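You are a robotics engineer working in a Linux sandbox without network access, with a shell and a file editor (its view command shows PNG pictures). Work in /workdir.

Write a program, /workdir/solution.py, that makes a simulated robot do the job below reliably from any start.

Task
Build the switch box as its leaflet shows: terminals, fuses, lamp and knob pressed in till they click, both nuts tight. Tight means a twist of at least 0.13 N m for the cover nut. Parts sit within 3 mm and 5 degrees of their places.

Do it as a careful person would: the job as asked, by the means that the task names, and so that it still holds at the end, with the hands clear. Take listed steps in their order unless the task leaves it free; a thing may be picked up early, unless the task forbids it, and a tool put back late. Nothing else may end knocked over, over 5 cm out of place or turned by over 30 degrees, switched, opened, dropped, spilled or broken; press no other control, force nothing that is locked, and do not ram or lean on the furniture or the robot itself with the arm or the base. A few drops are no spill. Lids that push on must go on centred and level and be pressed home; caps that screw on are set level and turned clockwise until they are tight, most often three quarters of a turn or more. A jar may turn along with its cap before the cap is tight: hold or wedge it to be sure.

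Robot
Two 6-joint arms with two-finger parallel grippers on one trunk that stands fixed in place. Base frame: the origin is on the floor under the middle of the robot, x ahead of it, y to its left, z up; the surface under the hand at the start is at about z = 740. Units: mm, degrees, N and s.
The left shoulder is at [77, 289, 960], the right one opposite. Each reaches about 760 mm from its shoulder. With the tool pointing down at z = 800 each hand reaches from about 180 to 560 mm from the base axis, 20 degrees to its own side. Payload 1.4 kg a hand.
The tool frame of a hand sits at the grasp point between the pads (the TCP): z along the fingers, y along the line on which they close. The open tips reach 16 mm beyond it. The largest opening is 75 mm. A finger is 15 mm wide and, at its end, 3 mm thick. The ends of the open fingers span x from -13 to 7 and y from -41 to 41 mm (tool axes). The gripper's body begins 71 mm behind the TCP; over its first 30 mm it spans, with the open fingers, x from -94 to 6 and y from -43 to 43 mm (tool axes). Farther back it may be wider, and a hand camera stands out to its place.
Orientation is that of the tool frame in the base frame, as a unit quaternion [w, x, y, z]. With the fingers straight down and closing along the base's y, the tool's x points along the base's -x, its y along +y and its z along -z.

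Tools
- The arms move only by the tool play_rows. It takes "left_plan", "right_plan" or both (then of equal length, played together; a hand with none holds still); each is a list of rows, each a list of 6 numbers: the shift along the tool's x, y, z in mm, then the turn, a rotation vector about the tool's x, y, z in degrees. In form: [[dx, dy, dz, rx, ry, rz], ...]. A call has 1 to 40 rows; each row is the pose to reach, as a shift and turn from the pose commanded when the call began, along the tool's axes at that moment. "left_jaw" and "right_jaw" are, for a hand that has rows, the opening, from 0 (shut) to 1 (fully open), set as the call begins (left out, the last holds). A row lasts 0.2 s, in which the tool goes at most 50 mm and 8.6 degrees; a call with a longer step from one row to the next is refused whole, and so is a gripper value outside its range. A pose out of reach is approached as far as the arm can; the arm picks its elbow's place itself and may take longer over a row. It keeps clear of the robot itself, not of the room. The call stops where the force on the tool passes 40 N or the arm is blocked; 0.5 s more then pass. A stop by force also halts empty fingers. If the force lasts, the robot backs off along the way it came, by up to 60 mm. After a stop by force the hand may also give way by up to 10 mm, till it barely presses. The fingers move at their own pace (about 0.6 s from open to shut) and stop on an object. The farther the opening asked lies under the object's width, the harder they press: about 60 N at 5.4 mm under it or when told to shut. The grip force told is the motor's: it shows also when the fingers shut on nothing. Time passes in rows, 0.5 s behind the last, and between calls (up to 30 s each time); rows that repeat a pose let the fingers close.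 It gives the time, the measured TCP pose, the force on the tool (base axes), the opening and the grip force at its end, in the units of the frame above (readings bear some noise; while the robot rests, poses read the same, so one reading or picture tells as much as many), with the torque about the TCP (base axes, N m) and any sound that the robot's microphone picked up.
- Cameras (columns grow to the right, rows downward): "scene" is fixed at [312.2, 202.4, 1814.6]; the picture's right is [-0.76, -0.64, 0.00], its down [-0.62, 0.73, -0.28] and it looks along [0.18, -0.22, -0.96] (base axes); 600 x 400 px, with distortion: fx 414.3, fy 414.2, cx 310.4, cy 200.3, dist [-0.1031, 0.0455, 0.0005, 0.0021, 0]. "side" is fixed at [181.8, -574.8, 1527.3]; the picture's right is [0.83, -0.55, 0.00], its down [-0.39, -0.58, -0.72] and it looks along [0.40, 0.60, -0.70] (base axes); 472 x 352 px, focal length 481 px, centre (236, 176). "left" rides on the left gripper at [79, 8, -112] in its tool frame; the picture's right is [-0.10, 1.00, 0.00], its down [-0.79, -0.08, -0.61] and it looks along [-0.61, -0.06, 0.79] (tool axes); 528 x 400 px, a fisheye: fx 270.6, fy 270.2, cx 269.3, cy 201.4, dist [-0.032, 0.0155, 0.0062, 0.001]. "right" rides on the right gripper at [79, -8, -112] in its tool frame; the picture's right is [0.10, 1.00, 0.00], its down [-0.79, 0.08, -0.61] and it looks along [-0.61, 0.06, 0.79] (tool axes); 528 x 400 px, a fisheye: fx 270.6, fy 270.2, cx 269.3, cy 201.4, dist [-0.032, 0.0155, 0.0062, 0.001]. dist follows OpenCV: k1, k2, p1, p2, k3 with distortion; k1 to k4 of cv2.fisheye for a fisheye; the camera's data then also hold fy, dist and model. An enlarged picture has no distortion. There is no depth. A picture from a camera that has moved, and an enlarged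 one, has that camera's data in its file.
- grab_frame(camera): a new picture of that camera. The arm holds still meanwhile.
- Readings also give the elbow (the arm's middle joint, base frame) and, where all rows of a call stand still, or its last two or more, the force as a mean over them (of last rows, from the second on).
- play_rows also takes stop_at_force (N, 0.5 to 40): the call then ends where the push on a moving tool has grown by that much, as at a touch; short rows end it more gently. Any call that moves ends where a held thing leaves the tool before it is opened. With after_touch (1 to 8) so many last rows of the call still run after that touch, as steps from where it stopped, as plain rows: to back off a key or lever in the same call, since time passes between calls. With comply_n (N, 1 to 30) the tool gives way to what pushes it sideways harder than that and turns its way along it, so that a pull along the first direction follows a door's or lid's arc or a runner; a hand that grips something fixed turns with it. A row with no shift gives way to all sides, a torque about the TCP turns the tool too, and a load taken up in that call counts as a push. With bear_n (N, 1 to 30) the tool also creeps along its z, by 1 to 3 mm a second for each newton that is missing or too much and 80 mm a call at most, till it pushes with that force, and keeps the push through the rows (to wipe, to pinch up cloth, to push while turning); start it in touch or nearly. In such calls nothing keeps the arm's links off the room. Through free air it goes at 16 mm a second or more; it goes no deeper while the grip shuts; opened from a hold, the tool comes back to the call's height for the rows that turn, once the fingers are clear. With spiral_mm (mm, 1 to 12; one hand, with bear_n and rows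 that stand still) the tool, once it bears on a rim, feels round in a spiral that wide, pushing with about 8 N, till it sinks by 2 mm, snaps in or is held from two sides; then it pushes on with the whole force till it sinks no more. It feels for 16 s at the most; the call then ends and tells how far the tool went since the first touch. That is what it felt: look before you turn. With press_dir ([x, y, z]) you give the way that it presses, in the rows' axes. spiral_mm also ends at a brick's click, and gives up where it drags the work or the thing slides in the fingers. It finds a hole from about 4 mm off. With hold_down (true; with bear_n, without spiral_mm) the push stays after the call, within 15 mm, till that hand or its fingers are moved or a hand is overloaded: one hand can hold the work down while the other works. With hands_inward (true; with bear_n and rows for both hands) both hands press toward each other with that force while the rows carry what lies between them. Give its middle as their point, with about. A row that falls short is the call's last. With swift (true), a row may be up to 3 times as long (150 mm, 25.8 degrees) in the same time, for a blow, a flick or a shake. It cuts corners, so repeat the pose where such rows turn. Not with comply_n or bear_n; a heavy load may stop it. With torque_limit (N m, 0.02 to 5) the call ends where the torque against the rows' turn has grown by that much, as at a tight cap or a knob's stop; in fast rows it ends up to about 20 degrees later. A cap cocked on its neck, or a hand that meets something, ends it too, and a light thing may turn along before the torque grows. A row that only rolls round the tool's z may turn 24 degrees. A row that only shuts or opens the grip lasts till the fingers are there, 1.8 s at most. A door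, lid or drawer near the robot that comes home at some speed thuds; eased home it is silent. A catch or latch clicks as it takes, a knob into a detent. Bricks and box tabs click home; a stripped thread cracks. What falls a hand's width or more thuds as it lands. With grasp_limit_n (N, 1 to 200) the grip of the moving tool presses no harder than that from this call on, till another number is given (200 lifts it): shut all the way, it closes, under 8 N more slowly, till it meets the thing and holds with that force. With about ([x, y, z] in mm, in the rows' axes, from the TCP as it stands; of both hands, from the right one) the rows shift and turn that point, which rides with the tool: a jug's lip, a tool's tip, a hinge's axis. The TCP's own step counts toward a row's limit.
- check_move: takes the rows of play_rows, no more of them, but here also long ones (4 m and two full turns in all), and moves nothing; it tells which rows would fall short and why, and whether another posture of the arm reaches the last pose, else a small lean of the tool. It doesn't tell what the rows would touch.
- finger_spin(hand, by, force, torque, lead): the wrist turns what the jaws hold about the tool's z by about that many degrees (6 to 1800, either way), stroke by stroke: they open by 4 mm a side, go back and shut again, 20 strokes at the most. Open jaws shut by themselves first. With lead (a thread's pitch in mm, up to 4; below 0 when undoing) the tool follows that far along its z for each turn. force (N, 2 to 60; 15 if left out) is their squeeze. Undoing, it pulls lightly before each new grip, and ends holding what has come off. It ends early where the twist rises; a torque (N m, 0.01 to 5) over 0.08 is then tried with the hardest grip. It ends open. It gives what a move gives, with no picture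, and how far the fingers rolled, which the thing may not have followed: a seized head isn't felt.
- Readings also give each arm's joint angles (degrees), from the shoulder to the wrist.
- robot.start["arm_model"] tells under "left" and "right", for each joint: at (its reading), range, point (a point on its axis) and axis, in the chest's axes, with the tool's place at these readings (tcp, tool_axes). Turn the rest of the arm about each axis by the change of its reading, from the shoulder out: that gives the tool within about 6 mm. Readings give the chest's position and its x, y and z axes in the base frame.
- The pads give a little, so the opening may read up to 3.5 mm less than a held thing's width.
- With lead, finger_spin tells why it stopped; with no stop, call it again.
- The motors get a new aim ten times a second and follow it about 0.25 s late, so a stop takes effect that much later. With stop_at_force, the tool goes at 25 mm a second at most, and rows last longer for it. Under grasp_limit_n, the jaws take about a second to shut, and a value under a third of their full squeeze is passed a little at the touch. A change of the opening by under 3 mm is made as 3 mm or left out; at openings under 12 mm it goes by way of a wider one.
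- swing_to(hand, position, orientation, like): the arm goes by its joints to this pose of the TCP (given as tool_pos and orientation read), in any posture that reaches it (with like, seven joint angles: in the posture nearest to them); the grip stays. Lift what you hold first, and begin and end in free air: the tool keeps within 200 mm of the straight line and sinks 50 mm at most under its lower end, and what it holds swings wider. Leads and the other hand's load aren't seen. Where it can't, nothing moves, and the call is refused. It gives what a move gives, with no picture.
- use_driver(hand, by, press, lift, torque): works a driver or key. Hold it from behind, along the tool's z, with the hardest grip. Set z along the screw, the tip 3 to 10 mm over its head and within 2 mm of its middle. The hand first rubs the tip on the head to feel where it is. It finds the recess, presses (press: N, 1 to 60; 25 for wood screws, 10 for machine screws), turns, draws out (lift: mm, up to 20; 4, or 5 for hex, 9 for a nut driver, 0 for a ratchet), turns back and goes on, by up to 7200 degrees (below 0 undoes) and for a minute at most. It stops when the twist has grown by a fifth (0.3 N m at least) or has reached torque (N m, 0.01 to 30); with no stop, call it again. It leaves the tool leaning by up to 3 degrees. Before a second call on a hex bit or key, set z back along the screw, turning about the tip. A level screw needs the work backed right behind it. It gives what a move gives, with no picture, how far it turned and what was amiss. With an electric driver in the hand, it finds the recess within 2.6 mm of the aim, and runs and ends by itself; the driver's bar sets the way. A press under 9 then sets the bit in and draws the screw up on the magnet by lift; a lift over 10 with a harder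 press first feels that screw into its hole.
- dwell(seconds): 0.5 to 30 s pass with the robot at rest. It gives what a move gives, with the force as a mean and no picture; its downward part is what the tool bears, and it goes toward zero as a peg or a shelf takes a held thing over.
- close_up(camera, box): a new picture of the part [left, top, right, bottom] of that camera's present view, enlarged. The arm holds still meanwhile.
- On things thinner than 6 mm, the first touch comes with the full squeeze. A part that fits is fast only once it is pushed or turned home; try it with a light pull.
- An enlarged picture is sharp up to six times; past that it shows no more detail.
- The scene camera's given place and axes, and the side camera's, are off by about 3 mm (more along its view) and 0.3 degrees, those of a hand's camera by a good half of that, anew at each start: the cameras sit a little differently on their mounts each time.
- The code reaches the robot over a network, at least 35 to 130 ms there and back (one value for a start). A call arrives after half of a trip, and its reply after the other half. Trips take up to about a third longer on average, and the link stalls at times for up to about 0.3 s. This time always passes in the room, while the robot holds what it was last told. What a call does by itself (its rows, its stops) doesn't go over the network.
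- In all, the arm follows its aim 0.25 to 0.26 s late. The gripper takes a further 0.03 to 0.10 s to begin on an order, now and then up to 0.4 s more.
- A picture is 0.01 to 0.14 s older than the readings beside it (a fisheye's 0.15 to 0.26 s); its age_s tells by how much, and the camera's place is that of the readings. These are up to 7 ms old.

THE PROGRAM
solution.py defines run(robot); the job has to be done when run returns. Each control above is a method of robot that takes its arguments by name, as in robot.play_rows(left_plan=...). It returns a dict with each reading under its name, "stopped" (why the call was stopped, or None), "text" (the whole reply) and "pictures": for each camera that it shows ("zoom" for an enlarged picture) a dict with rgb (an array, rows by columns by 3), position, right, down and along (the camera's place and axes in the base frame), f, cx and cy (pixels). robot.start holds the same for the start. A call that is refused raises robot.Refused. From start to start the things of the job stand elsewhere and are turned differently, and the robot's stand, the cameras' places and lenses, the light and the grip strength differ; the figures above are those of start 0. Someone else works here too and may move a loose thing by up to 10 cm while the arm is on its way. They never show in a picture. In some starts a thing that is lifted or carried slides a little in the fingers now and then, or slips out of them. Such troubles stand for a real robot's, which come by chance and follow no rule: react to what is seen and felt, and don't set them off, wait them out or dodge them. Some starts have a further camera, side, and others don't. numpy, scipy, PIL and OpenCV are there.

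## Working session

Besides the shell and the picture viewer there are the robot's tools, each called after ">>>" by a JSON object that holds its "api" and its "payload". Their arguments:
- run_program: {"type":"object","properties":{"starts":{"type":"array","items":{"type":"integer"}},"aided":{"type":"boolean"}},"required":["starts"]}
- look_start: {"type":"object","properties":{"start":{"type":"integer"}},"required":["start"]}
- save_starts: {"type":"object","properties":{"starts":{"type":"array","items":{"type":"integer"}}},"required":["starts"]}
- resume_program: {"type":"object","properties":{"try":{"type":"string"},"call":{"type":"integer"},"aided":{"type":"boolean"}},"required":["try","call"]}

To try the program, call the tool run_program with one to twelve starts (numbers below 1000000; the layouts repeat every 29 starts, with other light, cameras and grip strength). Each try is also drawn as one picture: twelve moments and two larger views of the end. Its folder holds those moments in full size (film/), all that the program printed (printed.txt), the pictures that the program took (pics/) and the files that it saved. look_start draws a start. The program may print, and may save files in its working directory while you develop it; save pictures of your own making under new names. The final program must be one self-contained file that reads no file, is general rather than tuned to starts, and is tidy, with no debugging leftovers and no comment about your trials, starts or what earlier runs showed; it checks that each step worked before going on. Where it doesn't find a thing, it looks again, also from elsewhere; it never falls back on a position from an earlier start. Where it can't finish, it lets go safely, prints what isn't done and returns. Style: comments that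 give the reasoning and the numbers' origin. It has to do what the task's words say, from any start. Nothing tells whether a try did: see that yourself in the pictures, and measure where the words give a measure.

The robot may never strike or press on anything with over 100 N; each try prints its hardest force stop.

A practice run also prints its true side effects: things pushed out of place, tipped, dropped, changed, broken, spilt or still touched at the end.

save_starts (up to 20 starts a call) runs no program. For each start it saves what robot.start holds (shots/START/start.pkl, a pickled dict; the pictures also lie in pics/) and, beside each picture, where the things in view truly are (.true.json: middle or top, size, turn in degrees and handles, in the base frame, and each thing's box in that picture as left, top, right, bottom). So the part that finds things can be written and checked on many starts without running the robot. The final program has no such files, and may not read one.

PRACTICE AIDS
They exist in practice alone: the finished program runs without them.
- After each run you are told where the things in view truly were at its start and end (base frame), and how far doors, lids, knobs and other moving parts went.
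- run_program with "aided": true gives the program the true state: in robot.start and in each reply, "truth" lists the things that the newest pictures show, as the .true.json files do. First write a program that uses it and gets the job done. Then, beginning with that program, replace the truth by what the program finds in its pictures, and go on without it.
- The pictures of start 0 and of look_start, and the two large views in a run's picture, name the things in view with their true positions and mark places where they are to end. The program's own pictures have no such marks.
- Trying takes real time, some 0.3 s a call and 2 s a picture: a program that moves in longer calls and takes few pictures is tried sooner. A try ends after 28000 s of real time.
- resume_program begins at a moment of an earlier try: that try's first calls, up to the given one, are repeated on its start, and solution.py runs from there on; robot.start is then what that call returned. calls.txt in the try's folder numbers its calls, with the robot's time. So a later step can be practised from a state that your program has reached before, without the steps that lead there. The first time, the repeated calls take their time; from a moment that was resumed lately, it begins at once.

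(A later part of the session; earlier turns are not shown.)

```bash
cd /workdir && cat lib/job.py
```

```text
from hands import *

# ----------------------------------------------------------------------------------------------------
# The job
# ----------------------------------------------------------------------------------------------------


def leaflet():
    """The parts with their seats, in the leaflet's order. The heights follow from the shapes."""
    steps = [(Part(name + ' terminal', TERMINAL, tone), Seat((RAIL_X, y, 18.6), 'click', 8.2, 3, Y))
             for name, tone, y in zip(('green', 'blue', 'grey'), ('green', 'blue', 'pale'), SLOTS)]
    steps += [(Part('fuse carrier', FUSE, 'pale'), Seat((RAIL_X, y, 22.4), 'click', 9.3, 8.6)) for y in HOLDERS]
    # A hand's camera takes the grommet in its fingers for 0.3 mm nearer than it is.
    steps += [(Part('cable grommet', GROMMET, 'dark'), Seat((NOTCH_X - 0.3, y, 29.3), 'push', 21.3, 0, X, (0.45, 2.5, 1.2, 1.5), 7))
              for y in (NOTCH_Y, -NOTCH_Y)]
    steps += [(Part('cover panel', COVER, 'pale'), Seat((0, 0, COVER_TOP), 'push', 16, 0, within=(0.6, 2.5, 0.8, 0.35), gap=4.5))]
    steps += [(Part('cover nut', NUT, 'brass'), Seat((0, y, 52.0), 'thread', 13.5, 6.1, within=(0.6, 3, 1.2, 3), gap=4.5))
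              for y in STUDS]
    steps += [(Part('fluted knob', KNOB, 'dark'), Seat((*SHAFT, 53.7), 'click', 9.3, 3, within=(0.6, 2.5, 1.2, 3))),
              (Part('pilot lamp', LAMP, 'red'), Seat((*LAMP_HOLE, 44.8), 'click', 15.8, 3, within=(0.6, 2.5, 1.2, 3)))]
    return steps


def patch(x0, x1, y0, y1):
    """A grid of points on the board's level."""
    return np.array(list(itertools.product(np.linspace(x0, x1, 30), np.linspace(y0, y1, 50), [BOARD_TOP])))


class Job:
    def __init__(self, robot):
        self.robot, self.steps = robot, leaflet()
        self.bench = Bench([part for part, _ in self.steps])
        self.hands = {arm: Hand(arm, self.bench) for arm in (Arm(robot, side) for side in SIDE)}
        self.troubles = Mishap, Blocked, robot.Refused
        self.correction = np.eye(4)         # of the scene camera's place

    # Finding

    def overview(self):
        """An enlarged scene picture of the board and a margin round it."""
        (x, y), (dx, dy) = self.bench.board[:2, 3], BOARD_HALF + 75
        view = scene_view(self.robot, patch(x - dx, x + dx - 30, y - dy, y + dy), 5.5, 2.0)
        view.T = self.correction @ view.T
        return view

    def glances(self):
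        """Views of the room in the arms' reach: from the scene camera, then from the hands."""
        for _ in range(2):
            yield scene_view(self.robot, patch(330, 720, -300, 330), 2.5, 1.0)
        for arm in self.hands:
            arm.swing(ik(arm.hand, pointing((400, 60 * SIDE[arm.hand], BOARD_TOP + 250), lean=10)))
            view = arm.look(patch(400, 640, -230, 270))
            arm.swing(self.hands[arm].parked)
            yield view

    def find_board(self):
        """Finds the box and the board round it. The board's height corrects the scene camera's."""
        bench = self.bench
        for glance in self.glances():
            fit = locate(glance, BOX, shift((520, 20, BOARD_TOP)), 160)
            if fit.found > 0.45:
                bench.board = bench.box = fit.T
                view = self.overview()
                board = locate(view, GROUND, fit.T, 20, 8).T
                self.correction = shift(Z * (BOARD_TOP - board[2, 3]))
                bench.board, bench.box, view.T = self.correction @ board, self.correction @ board, self.correction @ view.T
                return view
        raise Mishap('the box is not to be seen')

    def missing(self):
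        return [part for part in self.bench.parts if part.T is None]

    def find_missing(self, view, spot, ghosts=()):
        """Looks for the missing parts in a view; for the cover, round a spot, on its rest or on the board."""
        bench = self.bench
        if bench.cover.T is None:
            fit = max((locate(view, COVER.shape, frame(bench.board[:3, :3], (*spot[:2], BOARD_TOP + z + COVER_TOP - RIM)), 120)
                       for z in (NEST_TOP, 0)), key=lambda fit: fit.found)
            bench.cover.T = fit.T if fit.found > 0.45 else None
        Finder(view, bench, [part for part in self.missing() if part is not bench.cover]).find(ghosts)
        trace('SURVEY missing', [p.name for p in self.missing()], view=view, items=[(p.kind.shape, p.T) for p in bench.parts if p.T is not None] + [(BOX, bench.box)])

    def survey(self, view=None):
        """Finds the box and all loose parts anew with the scene camera. Both arms have to be parked."""
        bench, view = self.bench, view or self.overview()
        shape, T = bench.landmark()
        fit = locate(view, shape, T, 120)
        trace('survey box', fit.found, untwist(inv(T) @ fit.T))
        if fit.found < 0.45:
            raise Mishap('the box is not to be seen')
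        bench.move_box(T, fit.T)
        for part in bench.parts:
            part.T = part.T if part.seated else None
        self.find_missing(view, apply(bench.board, (*COVER_REST, 0)), bench.ghosts)

    def seek(self, last_seen=()):
        """Looks for what is still missing with the hands' cameras: where parts were last seen, then all over the board."""
        bench = self.bench
        grid = [(x, y, 0) for y in (-290, -100, 100, 290) for x in (-110, 70)]
        for spot in [*filter(bench.vacant, last_seen), *apply(bench.board, grid)]:
            if self.missing():
                self.find_missing(self.use(list(self.hands)[int(spot[1] < 0)]).look_over(spot, 125), spot)

    # Working

    def use(self, arm):
        """The hand of an arm, once the other one is out of its way."""
        for other, hand in self.hands.items():
            if other is not arm:
                hand.park()
        return self.hands[arm]

    def plan(self, name, seat, failed):
        """The moves that bring a loose part of this name to a seat, the nearest one if it can be taken.

        Where none can be taken with room to spare, one is shoved into the open first."""
        bench, arms, plans = self.bench, list(self.hands), []
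        parts = [part for part in bench.parts if part.name == name and not part.seated and part.T is not None]
        for part in sorted(parts, key=lambda part: norm((bench.box @ seat.T - part.T)[:3, 3])):
            plans.append(Planner(bench, arms, part).plan(seat, failed))
            trace('PLAN', name, plans[-1][0], [__import__('devtools').describe(move, bench.box) for move in plans[-1][1]])
            if plans[-1][0] < LAST_RESORT and part.misses < 2:
                return plans[-1][1]
        for part in parts:
            shove = part.kind is not COVER and part.shoves < 3 and best_shove(bench, arms, part)
            if shove:
                trace('PLAN shove', name, shove[0].hand, shove[1][:3, 3], shove[2][:3, 3], shove[1][:3, 2], shove[1][:3, 1])
                self.use(shove[0]).shove(part, *shove[1:])
                raise Mishap('the %s had to be shoved into the open' % name)
        if not any(moves for _, moves in plans):
            raise Mishap('no %s is %s' % (name, 'in reach' if parts else 'to be seen'))
        return min(plans, key=lambda plan: plan[0])[1]

    def recover(self):
        """Clears the hands away and finds everything anew."""
        for hand in self.hands.values():
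            hand.withdraw()
        last_seen = [part.T[:3, 3] for part in self.bench.parts if part.T is not None]
        self.survey()
        self.seek(last_seen)

    def install(self, name, seat):
        """Brings a part to a seat, makes it fast and sees that it is home. Goes on from wherever a mishap leaves it."""
        move, failed, troubled = None, [], False
        self.bench.ghosts.clear()
        for _ in range(12):
            try:
                if troubled:
                    self.recover()
                    troubled = False
                if not (move and move.part.seated):
                    for move in self.plan(name, seat, failed):
                        hand = self.use(move.arm)
                        if not hand.pick(move.part, move):
                            break
                        if not move.last:
                            hand.lay(move)
                    if not hand.part:
                        continue
                    hand.insert(seat, move)
                if seat.fastening == 'thread':
                    # The grasp that has brought a nut may be a poor one for turning it.
                    move = [move, *Planner(self.bench, list(self.hands), move.part).plan(seat, failed)[1]][-1]
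                    trace('PLAN turning', __import__('devtools').describe(move, self.bench.box))
                return self.finish(seat, move)
            except self.troubles as trouble:
                print('%s: %s' % (name, trouble))
                trace('TROUBLE', name, trouble)
                troubled = True
                failed += [(move.arm, move.index)] if move else []
        return False

    def finish(self, seat, move):
        """Works on a seated part till it is fast and a picture shows it home. Returns whether the job can go on."""
        part, heights = move.part, []
        for repeat in range(9):
            heights.append(self.use(move.arm).inspect(part, seat, move, repeat))
            # A click may have gone unheard: short of it a part stands 1 mm or more too high, which several pictures tell.
            silent = seat.fastening == 'click' and len(heights) > 2 and np.median(heights) < 0.7
            part.done = part.fast and heights[-1] < 2 or silent
            if part.done:
                break
            if seat.fastening == 'thread':
                part.fast = False
                self.use(move.arm).screw(part, seat, move, heights[-1])
            elif push := best_push(self.bench, list(self.hands), part):
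                self.use(push[0]).push(part, seat, push[1], heights[-1])
        return part.done or part.fast

    def prepare(self):
        for arm, hand in self.hands.items():
            arm.swing(hand.parked)
        self.survey(self.find_board())
        for hand in self.hands.values():
            if not self.use(hand.arm).calibrate():
                raise Mishap('the %s hand does not find the box' % hand.arm.hand)
        self.seek()

    def do(self):
        self.prepare()
        for part, seat in self.steps:
            checkpoint(self, part.name)
            if not self.install(part.name, seat):
                return


def run(robot):
    job = Job(robot)
    try:
        job.do()
    except job.troubles as trouble:
        print(trouble)
    for hand in job.hands.values():
        try:
            hand.withdraw()
        except job.troubles as trouble:
            print(trouble)
    undone = [part.name for part in job.bench.parts if not part.done]
    print('Not done: ' + ', '.join(undone) if undone else 'The switch box is built.')
```

```bash
cd /workdir && cat lib/hands.py | head -300
```

```text
from finding import *

# ----------------------------------------------------------------------------------------------------
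# What the hands do
# ----------------------------------------------------------------------------------------------------

PARKED = np.array([50, -15, 98, 80, 0, 0.0])     # the left arm's joints beside the board, out of the cameras' way
PADS = (TIP - 5) * Z                            # about where the pads hold a part
LIGHT_GRIP, HARDEST_GRIP = 15, 200              # limits in N; the fingers slip on a nut at about 0.006 N m for each N
STEADY_PUSH, CLICK_FORCES = 8, (14, 20, 25, 30, 35)     # N; with friction, the last reads close to the robot's stop at 40
PITCH, NUT_ROOM = 1.0, 9.0                      # an M6 thread; how much the fingers open to go back
TIGHTENING = 0.2                                # N m: half as much again as the task asks


class Mishap(Exception):
    """A step did not go as meant; the bench has to be looked at anew."""


class Hand:
    """An arm at the bench, and the part that it holds."""

    def __init__(self, arm, bench):
        self.arm, self.bench, self.parked = arm, bench, PARKED * [SIDE[arm.hand], 1, 1, 1, 1, 1]
        # The part, its pose in the tool's frame, its width, and the tool's pose when it took the part.
        self.part, self.grip, self.width, self.taken_at = None, None, 0, None

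    # Going about

    def clearance(self, T, opening):
        gaps = self.bench.gripper_clearance(T, [opening], self.part)
        if self.part:
            gaps += self.bench.clearance(apply(T @ self.grip, self.part.kind.shape.skin), self.part)
        return min(gaps)

    def travel(self, q, opening=None):
        """Goes to the joints q through free air, the shoulder raising the arm on the way as far as is needed."""
        arm = self.arm
        if not arm.aim_known:
            arm.swing(arm.q)
        wide = max(arm.opening, opening or 0)
        enough = min(20, *(self.clearance(arm.tool(end), wide) - 1 for end in (arm.q, q)))
        for bump in (0, 3, 6, 10, 15, 22, 30):
            n = int(max((np.abs(q - arm.q) / [3.5, 3.5, 3.5, 5, 5, 6]).max(), bump / 1.5)) + 2
            share = (1 - np.cos(np.pi * np.arange(1, n + 1) / n)) / 2
            path = arm.q + np.outer(share, q - arm.q) - np.outer(np.sin(np.pi * share) ** 0.6 * bump, np.eye(6)[1])
            path[-1] = q
            if all(self.clearance(arm.tool(step), wide) > enough for step in path):
                break
        arm.follow(path, opening)

    def hover(self, T, opening=None):
        self.travel(self.arm.joints(self.arm.lifted(T, LIFT)), opening)

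    def park(self):
        if np.abs(self.arm.q - self.parked).max() > 8:
            self.travel(self.parked)
        self.arm.aim_known = False      # when the robot stops the other arm, it resets this one's aim too

    # Looking

    def look(self, points, but=None, margin=0):
        """A picture of these points in which the hand's load and all things but one count as screens."""
        view = self.arm.look(points, margin)
        view.screens += [(part.kind.shape, part.T, 1.0) for part in self.bench.parts
                         if part is not but and part is not self.part and part.T is not None
                         and view.inside(view.project(part.T[:3, 3]), -150 - 10 * part.kind.radius)]
        if self.part and self.part is not but:
            view.screens.append((self.part.kind.shape, self.arm.tool() @ self.grip, 2.5))
        return view

    def sight(self, spot):
        """Learns where the tool and the box truly are from what shows of the box round a spot."""
        arm = self.arm
        shape, T = self.bench.landmark()
        eye, points = arm.camera()[:3, 3], apply(T, shape.points)
        # A cover in the hand hides all but the box's near wall, so that has to show from end to end.
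        for cone, doubt in ((48, 0), (60, 3)) if self.part is self.bench.cover else ((30, 0), (42, 3)):
            view = self.look(np.vstack([points[angle(points - eye, spot - eye) < cone], spot]), margin=50)
            view.screens = [screen for screen in view.screens if screen[0] is not shape]
            view.screens += [] if shape is BOX else [(BOX, self.bench.box, 0.5)]
            seen = arm.learn(view, shape, T, play=self.bench.doubt + doubt)
            if seen is not None:
                self.bench.move_box(T, seen)
                trace('box', untwist(inv(self.bench.board) @ self.bench.box))
                return
        raise Mishap('the %s hand does not find the box' % arm.hand)

    def viewpoints(self, spot, distances):
        """The joints at which the camera sees a spot past the open fingers, from one of these distances."""
        arm, poses = self.arm, []
        for yaw, lean, far in itertools.product(range(-120, 121, 20), range(-10, 51, 10), distances):
            T = pointing((0, 0, 0), yaw, lean)
            T = shift(spot - apply(T @ arm.mount, unit((0, -0.3, 1)) * far)) @ T
            if joint_room(ik(arm.hand, T)) > 7 and trunk_room(T) > 0 and T[2, 3] > BOARD_TOP + 115 and T[0, 3] < spot[0] + 40:
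                poses.append(T)
        return np.reshape([arm.joints(T) for T in poses], (-1, 6))

    def calibrate(self):
        """Learns the arm's errors from its own fingers and from views of the box in very different postures."""
        arm, joints = self.arm, self.viewpoints(apply(self.bench.box, 30 * Z), (230, 280))
        apart, found = 1000 - np.abs(joints[:, 3:] - [40, 0, 0]).sum(axis=1), 0
        for _ in range(9):
            q = joints[apart.argmax()]
            apart = np.minimum(apart, norm((joints - q) * [2, 2, 1, 1, 1.5, 0.5]))
            self.travel(q, FULL_OPENING)
            if not found:
                view = arm.look(apply(arm.tool(), [(0, y, z) for y in (-55, 55) for z in (-15, 20)]))
                view.screens = []
                arm.learn(view, gripper_shape(arm.opening), np.eye(4), on_hand=True)
            view = self.look(apply(self.bench.box, BOX.corners), margin=0 if found else 150)
            found += arm.learn(view, BOX, self.bench.box) is not None
            if found == 5:
                return True
        return found > 1

    def slant(self, spot, q):
        """How many degrees off straight above the camera sees a spot from, at the joints q."""
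        return angle(self.arm.camera(q)[:3, 3] - spot, Z)

    def vantages(self, spot, distances, slants):
        """For each slant, the joints from which the camera sees a spot most nearly so."""
        joints = self.viewpoints(spot, distances)
        return [min(joints, default=self.arm.q, key=lambda q: abs(self.slant(spot, q) - slant) + 0.1 * abs(q[5]))
                for slant in slants]

    def look_over(self, spot, radius):
        """A picture of all that is round a spot."""
        self.travel(*self.vantages(spot, (300, 340), [0]), FULL_OPENING)
        return self.look(spot + np.array([rot(Z * a) @ X * radius for a in range(0, 360, 45)]))

    def refit(self, part, starts, deviations):
        """The fit to a new picture of a part that should lie near one of these poses, the first by preference."""
        shape, fits = part.kind.shape, []
        view = self.look(apply(starts[0], shape.corners), part, 30)
        view.screens += [(BOX, self.bench.box, 0.5), (FIXTURES, self.bench.board, 0.3)]
        scale = view.f / norm((view.T - starts[0])[:3, 3])
        for T in starts:
            spread = level_spread(T, *deviations)
            tries = [T] + search(view, shape, T, 2.5 * max(deviations[:2]) * scale, (-8, 0, 8), 3)
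            fits += [Fit([view], shape, start, spread, prior=T) for start in tries]
            for fit in fits[-len(tries):]:
                fit.worth = fit.evidence(view, 1.6 * scale) * (1 if T is starts[0] else 0.85) - 0.15 * fit.strain
        fit = max(fits, key=lambda fit: fit.worth)
        trace('refit', part.name, fit.count, fit.found, fit.strain, fit.T[:3, 3], (fit.T - starts[0])[:3, 3], rvec(fit.T @ inv(starts[0])), np.array([f.worth for f in fits]), view=view, items=[(shape, fit.T)])
        return fit

    def holding(self):
        """Whether the fingers stand as they should on the part. The pads give by about 1 mm."""
        return abs(self.arm.opening + 1 - self.width) < 3

    def check_grip(self):
        """Measures how the part sits in the fingers. The pads square it; it can shift only in their plane."""
        arm, shape = self.arm, self.part.kind.shape
        if not self.holding():
            raise Mishap('the %s is not in the fingers' % self.part.name)
        view = self.look(apply(arm.tool() @ self.grip, shape.corners), self.part, 40)
        view.screens.append((BOX, self.bench.box, 0.5))
        scale = view.f / norm((view.T - arm.tool() @ self.grip)[:3, 3])

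        def best(swings, doubt, reach):
            spread = spread_in(inv(self.grip) @ shift(PADS), (3, 0.5, 3, 1, doubt, 1))
            priors = [arm.tool() @ turn(Y * swing, PADS) @ self.grip for swing in swings]
            fits = [Fit([view], shape, start, spread, prior=T) for T in priors for start in [T] + search(view, shape, T, reach, count=2)]
            return max(((fit.evidence(view, 1.6 * scale) - 0.15 * fit.strain, fit) for fit in fits), key=lambda pair: pair[0])
        # An outline tells a swing badly from a shift, and the part has seldom swung.
        (worth, fit), (slid_worth, slid) = best((0,), 1.5, 30), best(range(-30, 31, 10), 6, 90)
        # Among many poses a wrong one may fit passably, so a big slide has to fit much better.
        fit = slid if slid_worth > 1.15 * abs(worth) + 3 and slid.found > 0.5 else fit
        trace('grip', self.part.name, arm.opening, fit.count, fit.found, fit.strain, untwist(shift(-PADS) @ inv(arm.tool()) @ fit.T @ inv(self.grip) @ shift(PADS)), view=view, items=[(shape, fit.T)])
        if fit.count < 30:      # the box's wall hides the part
            return
        if fit.found < 0.35:
            raise Mishap('the %s does not sit in the fingers as it should' % self.part.name)
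        self.grip = inv(arm.tool()) @ fit.T

    # Taking and leaving

    def reachable(self, T, opening, part, leeway):
        """Whether the tool can be at T to hold the part. Its clearance has a margin, which `leeway` takes back."""
        ground, fixed, _ = self.bench.gripper_clearance(T, [opening], part)
        return self.arm.room(T) > 0 and min(ground, fixed) > -leeway

    def approach(self, part, tool, opening):
        """Hovers over a tool pose and looks at the part again. Returns that pose put right, or None if it is far off."""
        kind, lies = part.kind, part.T
        self.hover(tool, opening)
        # From above, a small part looks much the same when it is turned over, end for end.
        flipped = [] if kind is COVER else [lies @ turn(180 * X)]
        fit = self.refit(part, [lies] + flipped, (4, 1.5, 0.7 if angle(kind.up(lies), Z) < 1 else 4, 6))
        if fit.found < 0.42:
            self.bench.ghosts.append((kind, lies[:3, 3]))
            raise Mishap('the %s is not where it was' % part.name)
        part.T = kind.nearest_twin(fit.T, lies)
        change = untwist(inv(lies) @ part.T)
        return part.T @ inv(lies) @ tool if norm(change[:3]) < 9 and norm(change[3:]) < 12 else None

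    def shove(self, part, start, end):
        """Pushes a part along with the fingertips."""
        T = self.approach(part, start, SHOVE_OPENING)
        if T is not None:
            aside = shift((T - start)[:3, 3] * [1, 1, 0])
            part.misses, part.shoves = 0, part.shoves + 1
            self.arm.go(aside @ start, 30)
            self.arm.go(aside @ end, 30)
            trace('shoved', self.arm.miss(aside @ end), self.arm.force)
            self.rise()

    def pick(self, part, move):
        """Takes a part. Returns False, with its pose put right, if it does not lie as the move needs it."""
        arm, kind = self.arm, part.kind
        opening = min(move.width + move.room, FULL_OPENING)
        T = self.approach(part, move.start @ move.grasp, opening)
        if T is None:
            return False
        part.misses += 1
        above = arm.lifted(T, apply(part.T, kind.shape.corners)[:, 2].max() - apply(T, TIP * Z)[2] + 7)
        arm.go(above)
        arm.settle(above, TIP * Z, (min(1.5, move.room / 6), 4, 2, 2), 3)
        arm.go(T, 25)
        arm.settle(T, TIP * Z, (2, 2, 2.5, 2.5), 2)
        miss = arm.miss(T, TIP * Z)
        trace('at grasp', miss)
        if norm(miss[:3]) > 6:
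            raise Mishap('the fingers meet something at the %s' % part.name)
        # The pads centre and square the part; what the tool misses in their plane stays.
        off = untwist(shift(-PADS) @ inv(arm.tool()) @ T @ shift(PADS)) * [1, 0, 1, 0, 1, 0]
        self.grip, self.width = shift(PADS) @ twist(off) @ shift(-PADS) @ inv(move.grasp), move.width
        arm.jaws(0, grasp_limit_n=HARDEST_GRIP)
        trace('shut', arm.opening, arm.squeeze)
        if not self.holding():
            arm.jaws(opening)
            raise Mishap('the fingers miss the %s' % part.name)
        self.part, self.taken_at, part.T, part.misses = part, T, None, 0
        arm.load = kind.weight, self.grip[:3, 3]
        self.rise()
        return True

    def rise(self):
        self.arm.go(self.arm.lifted(self.arm.tool(), LIFT), 50)

    def relax(self):
        self.arm.ramp(self.arm.slack_aim(), int(np.abs(self.arm.aim - self.arm.q).max() / 5) + 1)

    def release(self):
        """Takes the strain off the arm, opens the fingers as far as there is room and draws them straight up."""
        arm, part = self.arm, self.part
        arm.load = 0, None
        self.relax()
        roomy = (room for room in RELEASE_ROOM if min(self.bench.gripper_clearance(arm.tool(), [self.width + room], part)) > 1)
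        arm.jaws(self.width + next(roomy, RELEASE_ROOM[-1]), grasp_limit_n=HARDEST_GRIP)
        self.part = None
        self.rise()

    def placing(self, end, tilts):
        """The tool's pose for putting the part, as it is held now, at `end`, with the first tilt that leaves room."""
        corners = self.part.kind.shape.corners
        for leeway, tilt in itertools.product((1, 3.5), tilts):
            T = end @ inv(self.grip) @ turn(Y * tilt, self.grip[:3, 3])
            T = shift(Z * (apply(end, corners)[:, 2].min() - apply(T @ self.grip, corners)[:, 2].min())) @ T
            if self.reachable(T, self.width, self.part, leeway):
                return T
        raise Mishap('the %s has slid too far in the fingers' % self.part.name)

    def carry(self, end, tilts=(0,)):
        """Carries the part to above the pose `end` and checks how it is held. Returns the tool's pose at `end`."""
        T = self.placing(end, tilts)
        for _ in range(2):
            self.hover(T)
            self.check_grip()
            before, T = T, self.placing(end, tilts)
            if norm(rvec(inv(before) @ T)) < 8:
                break
        return T

    def lay(self, move):
        """Lays the part down to take it anew. On the board it may land a little tilted, and then falls flat."""
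        arm, part = self.arm, self.part
        T = self.carry(move.end, (0,) if move.nested else (0, 4, -4, 8, -8, 12, -12))
        foot = apply(inv(T), move.end[:3, 3] - Z * 10)
        if move.nested:
            arm.learn(self.look(apply(move.end, 2 * part.kind.shape.corners)), FIXTURES, self.bench.board, play=0.7)
        above = arm.raised(T, foot, 5) if not move.nested else shift(Z * 14) @ T
        arm.go(above)
        arm.settle(above, foot, (1.2, 3, 2, 2) if move.nested else (5, 3, 2, 5), 3)
        if move.nested:
            arm.go(shift(-Z * 2) @ T, 20)
        else:
            arm.play(arm.lowering(2.5 - arm.miss(T, foot)[2], foot))
        miss = arm.miss(T, foot)
        trace('laid', miss, arm.force)
        self.release()
        part.T = shift(-miss[:3] * [1, 1, 0]) @ move.end

    def put_back(self):
        """Sets the part down where it was taken, however it sits in the fingers now."""
        points = apply(self.taken_at @ self.grip, self.part.kind.shape.skin)
        T = shift(Z * max(0, (self.bench.floor(points, self.part) - points[:, 2]).max() - 1)) @ self.taken_at
        self.hover(T)
        self.arm.go(T, 30)
        self.release()
```

```bash
cd /workdir && cat lib/hands.py | tail -n +301
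```

```text
    def withdraw(self):
        """Leaves off whatever was going on, with the fingers empty, and parks."""
        arm = self.arm
        if self.part and (self.part.seated or arm.opening < 5):
            self.release()
        elif self.clearance(arm.tool(), arm.opening) < 20:
            self.relax()
            self.rise()
        if self.part:
            self.put_back()
        self.park()

    # Seating

    def land(self, seat, end, aside):
        """Lines the part up over `end` (box's frame), a little aside, and lowers it past the first touch.

        Returns the tool's pose when the part is home and the part's foot in the tool's frame, or None if the arm
        would not stand where it should."""
        arm, bench = self.arm, self.bench

        def poised():
            foot = apply(self.grip, self.part.kind.foot)
            return arm.raised(bench.box @ shift(aside + Z * seat.entry) @ end @ inv(self.grip), foot, seat.gap), foot
        for _ in range(3):
            self.sight((bench.box @ end)[:3, 3])
            if norm(arm.miss(*poised())[:3]) < 6:
                break
            arm.go(poised()[0])
        self.check_grip()
        above, foot = poised()
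        if norm(arm.miss(above, foot)[3:]) > 8 or arm.settle(above, foot, seat.within, 7) > 2.5:
            return None
        arm.play(arm.lowering(seat.gap + 7 - arm.miss(above, foot)[2], foot))
        bench.doubt = 2.0
        trace('landed', aside, arm.miss(bench.box @ end @ inv(self.grip), foot), arm.force, arm.q)
        return bench.box @ shift(aside) @ end @ inv(self.grip), foot

    def press(self, home, point, force, height=0.0):
        """Presses down toward a height over the pose `home`. Returns the height that a point of the tool gets to."""
        self.arm.ramp(self.arm.pressing(shift(Z * height) @ home, point, force), 3)
        trace('press', force, self.arm.miss(home, point), self.arm.force, self.arm.sounds)
        return FLEX * force - self.arm.miss(home, point)[2]

    def back_off(self, seat, home, foot):
        """Draws the part up off its seat so gently that one that has caught keeps the hand down. Returns its height."""
        self.relax()
        self.arm.go(self.arm.raised(shift(Z * seat.entry) @ home, foot, seat.gap), 25)
        trace('backed off', -self.arm.miss(home, foot)[2], self.arm.force, self.arm.sounds)
        return -self.arm.miss(home, foot)[2]

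    def enter(self, seat, end):
        """Gets the part started on its seat, trying a little to each side in turn, and slides it as far as it goes."""
        arm, landing, deep = self.arm, None, seat.entry - 1.8
        # A picture errs most along the line of sight.
        step = 1.5 * unit((end - end @ inv(self.grip) @ arm.mount)[:3, 3] * [1, 1, 0]) if seat.tight is None else 0.5 * seat.tight
        steps = [0, 1, -1, 0, 2, -2, 3, -3, 1, -1]
        for _ in range(len(steps)):
            if not landing:
                self.carry(self.bench.box @ end)
            arm.sounds.clear()
            landing = self.land(seat, end, steps[0] * step)
            if not landing:
                self.rise()
                continue
            (home, foot), steps = landing, steps[1:]
            height = -arm.miss(home, foot)[2]
            # A chamfer may need a push to guide the part in.
            for force in (2, 7) if seat.fastening == 'click' else (2,):
                if height > deep:
                    height = self.press(home, foot, force, seat.entry - 2)
            if height > deep or norm(arm.miss(home, foot)[:2]) > 5:
                height = self.back_off(seat, home, foot)
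            if height < deep:
                if height > seat.loose + 3:
                    arm.go(shift(Z * seat.loose) @ home, 25)
                    trace('slid', arm.miss(home, foot), arm.force)
                return home, foot
        raise Mishap('the %s does not go in' % self.part.name)

    def press_home(self, seat, home, point):
        """Presses a part home; one that is to click, harder and harder till it does."""
        if seat.fastening != 'click':
            self.press(home, point, 5)
            return
        pushing = False
        for force in itertools.takewhile(lambda _: not self.clicked(), CLICK_FORCES):
            try:
                if not pushing:
                    self.press(home, point, STEADY_PUSH)
                pushing = True
                if not self.clicked():
                    self.arm.pulse(force - STEADY_PUSH, point)
                    trace('press', force, self.arm.miss(home, point), self.arm.force, self.arm.sounds)
            except Blocked:
                pushing = False     # the robot ends a hard push by itself, which may well have been enough
                trace('press', force, 'BLOCKED', self.arm.sounds)

    def clicked(self):
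        return any('snap' in sound for sound in self.arm.sounds)

    def insert(self, seat, move):
        """Puts the part on its seat, presses it home and leaves it there."""
        part, end = self.part, inv(self.bench.box) @ move.end
        if seat.fastening == 'thread':
            end = seat.T @ turn(Z * np.mean(self.stroke_ends(seat, move)))
        home, foot = self.enter(seat, end)
        part.T, part.seated = self.bench.box @ end, True
        move.end = part.T
        self.press_home(seat, home, foot)
        part.fast = seat.fastening == 'push' or seat.fastening == 'click' and self.clicked()
        # A part that has not clicked may stand askew and would fall over, so it is better taken anew.
        if seat.fastening == 'click' and not part.fast and part.stops < 2 and self.back_off(seat, home, foot) > seat.entry:
            part.T, part.seated, part.stops = None, False, part.stops + 1
            raise Mishap('the %s does not click' % part.name)
        self.release()

    def inspect(self, part, seat, move, repeat):
        """Looks how a seated part stands, from where the hand seated it or from other sides. Returns its height."""
        spot = part.T[:3, 3]
        joints = [self.arm.joints(self.arm.lifted(frame(move.end[:3, :3], spot) @ move.grasp, LIFT))]
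        # From straight above, a picture hardly tells the height.
        joints = joints * int(self.slant(spot, joints[0]) > 22) + self.vantages(spot, (200, 240), (40, 25))
        for q in np.roll(joints, -(repeat // 3), axis=0):
            if np.abs(q - self.arm.q).max() > 12:
                self.travel(q)
            part.seated = part.kind is not COVER        # the cover is not to be checked against itself
            try:
                self.sight(part.T[:3, 3])
            except Mishap:
                continue
            finally:
                part.seated = True
            home = part.kind.nearest_twin(self.bench.box @ seat.T, part.T)
            # One picture can't tell a height from a shift toward the camera; but the seat leaves little room to shift.
            fit = self.refit(part, [shift(Z * share * seat.entry) @ home for share in (0, 0.5)], (0.3, 3, 0.7, 1.5))
            off = untwist(inv(home) @ fit.T)
            trace('INSPECT', part.name, off, fit.found)
            if fit.found > 0.35 and norm(off[:2]) < 3:
                # The cover's holes have some play on the studs, about as much as a picture errs.
                part.T = home @ twist(off * [0.5, 0.5, 0, 0, 0, 0.5 * (not part.kind.round)])
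                return off[2]
        part.seated = part.fast = False
        raise Mishap('the %s is not on its seat' % part.name)

    def push(self, part, seat, T, height):
        """Presses a part home that stands `height` mm over its seat, with the shut fingers at about the pose T."""
        arm = self.arm
        self.hover(T, 0)
        self.sight(part.T[:3, 3])
        home = shift(apply(part.T, part.kind.crown) - apply(T, TIP_EDGE)) @ T
        above = arm.raised(shift(Z * max(height, 0)) @ home, TIP_EDGE, 5)
        arm.go(above)
        arm.settle(above, TIP_EDGE, (1.2, 3, 3, 5), 4)
        arm.sounds.clear()
        arm.play(arm.lowering(9 - arm.miss(above, TIP_EDGE)[2], TIP_EDGE))
        self.bench.doubt = 2.0
        self.press_home(seat, home, TIP_EDGE)
        self.relax()
        self.rise()
        part.fast = part.fast or seat.fastening == 'push' or self.clicked()

    # Screwing

    def stroke_ends(self, seat, move):
        """The nut's yaws between which the arm can follow it, held by the move's grasp, and keep clear."""
        T = self.bench.box @ seat.T
        start, span = (value[0] for value in strokes(self.arm, T, move.grasp[None]))
        ends = []
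        for sense in (1, -1):
            yaws = start - span / 2 + sense * np.arange(0, min(span / 2 - 3, 81), 8)
            clear = itertools.takewhile(lambda yaw: self.reachable(T @ turn(Z * yaw) @ move.grasp, move.width + NUT_ROOM, move.part, 1.5), yaws)
            ends.append([yaws[0], *clear][-1])
        return ends

    def screw(self, nut, seat, move, height):
        """Turns a nut down that stands `height` mm over its seat, and tightens it.

        It is run down by a grip so light that the fingers slip on it before the box would turn along."""
        arm, bench = self.arm, self.bench
        first, last = self.stroke_ends(seat, move)
        foot, opening, bias = apply(inv(move.grasp), NUT.foot), move.width + NUT_ROOM, np.zeros(3)
        if first - last < 30:
            raise Mishap('there is no room to turn the nut')

        def pose(yaw, offset=(0, 0, 0)):
            return shift(offset) @ bench.box @ shift(Z * (max(height, 0) + 0.5)) @ seat.T @ turn(Z * yaw) @ move.grasp

        def sweep(start, end, step, offset=np.zeros(3)):
            share = np.linspace(0, 1, int(abs(end - start) / step) + 3)[1:]
            share = share / 2 + (1 - np.cos(np.pi * share)) / 4
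            return [arm.joints(pose(start + (end - start) * s, offset * s)) for s in share]
        height, self.width = min(height - 0.5, seat.loose), move.width
        self.hover(pose(first), opening)
        self.sight(nut.T[:3, 3])
        arm.go(pose(first, Z * 14))
        arm.settle(pose(first, Z * 14), foot, (1.5, 4, 2, 5), 3)
        arm.go(pose(first), 25)
        for count in itertools.count(1):
            if norm(arm.miss(pose(first), foot)[:3]) > 3:
                arm.settle(pose(first), foot, (2, 2, 3, 8), 3)
            bench.doubt = 2.0
            if height > 0.3:
                arm.load = -5, foot
                arm.follow([arm.q] * 4 + sweep(first, last, 12), 0, rests=2, swift=True, grasp_limit_n=LIGHT_GRIP)
                trace('stroke', count, height, arm.miss(pose(last), foot), arm.torque, arm.force, arm.opening, arm.squeeze)
                # Fingers that slip round the nut also slide down it.
                height = min(height, 0 if height < 2 and arm.miss(pose(last), foot)[2] > 6 else np.inf)
            else:
                stop = self.tighten(nut, move, first - last)
                if stop is not None:
                    # One stop may have another cause; a tight nut stops a second stroke too, as it begins.
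                    nut.fast, nut.stops = nut.stops > 0 and stop < 25, nut.stops + 1
                    self.release()
                    return
                self.part, arm.load = None, (0, None)
                self.relax()
            held, arm.load = self.holding(), (0, None)
            height -= PITCH * (first - last) / 360
            # The quick way back ends a little off, and always alike.
            arm.follow([arm.q] * 2 + sweep(last, first, 16, bias), opening, swift=True)
            bias = np.clip(bias + 0.4 * arm.miss(pose(first), foot)[:3], -5, 5)
            trace('back', arm.miss(pose(first), foot), bias)
            if not held:
                raise Mishap('the fingers miss the nut')
            if height < -1:
                self.rise()
                return
            if count % 5 == 0 or height <= 0.3:
                self.sight(nut.T[:3, 3])

    def tighten(self, nut, move, span):
        """One slow stroke with the hardest grip, pressing so that the box stays. Returns where it stops, if it does."""
        arm, foot = self.arm, apply(inv(move.grasp), NUT.foot)
        arm.jaws(0, grasp_limit_n=HARDEST_GRIP)
        if not self.holding():
            raise Mishap('the fingers miss the nut')
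        self.part, self.grip, start = nut, inv(move.grasp), arm.tool()
        arm.load = -12, foot
        arm.follow([arm.q], rests=1)
        try:
            arm.follow([arm.joints(turn(-Z * degrees, apply(start, foot)) @ start) for degrees in np.arange(4, span, 4)],
                       torque_limit=TIGHTENING)
        except Blocked as stop:
            trace('tighten stop', stop, arm.torque, arm.force, arm.squeeze, arm.miss(start, foot), arm.sounds)
            if 'torque' not in str(stop) or not self.holding():
                raise
            return arm.miss(start)[5]
        trace('tighten free', arm.torque, arm.force, arm.squeeze, arm.miss(start, foot), arm.sounds)
        return None
```

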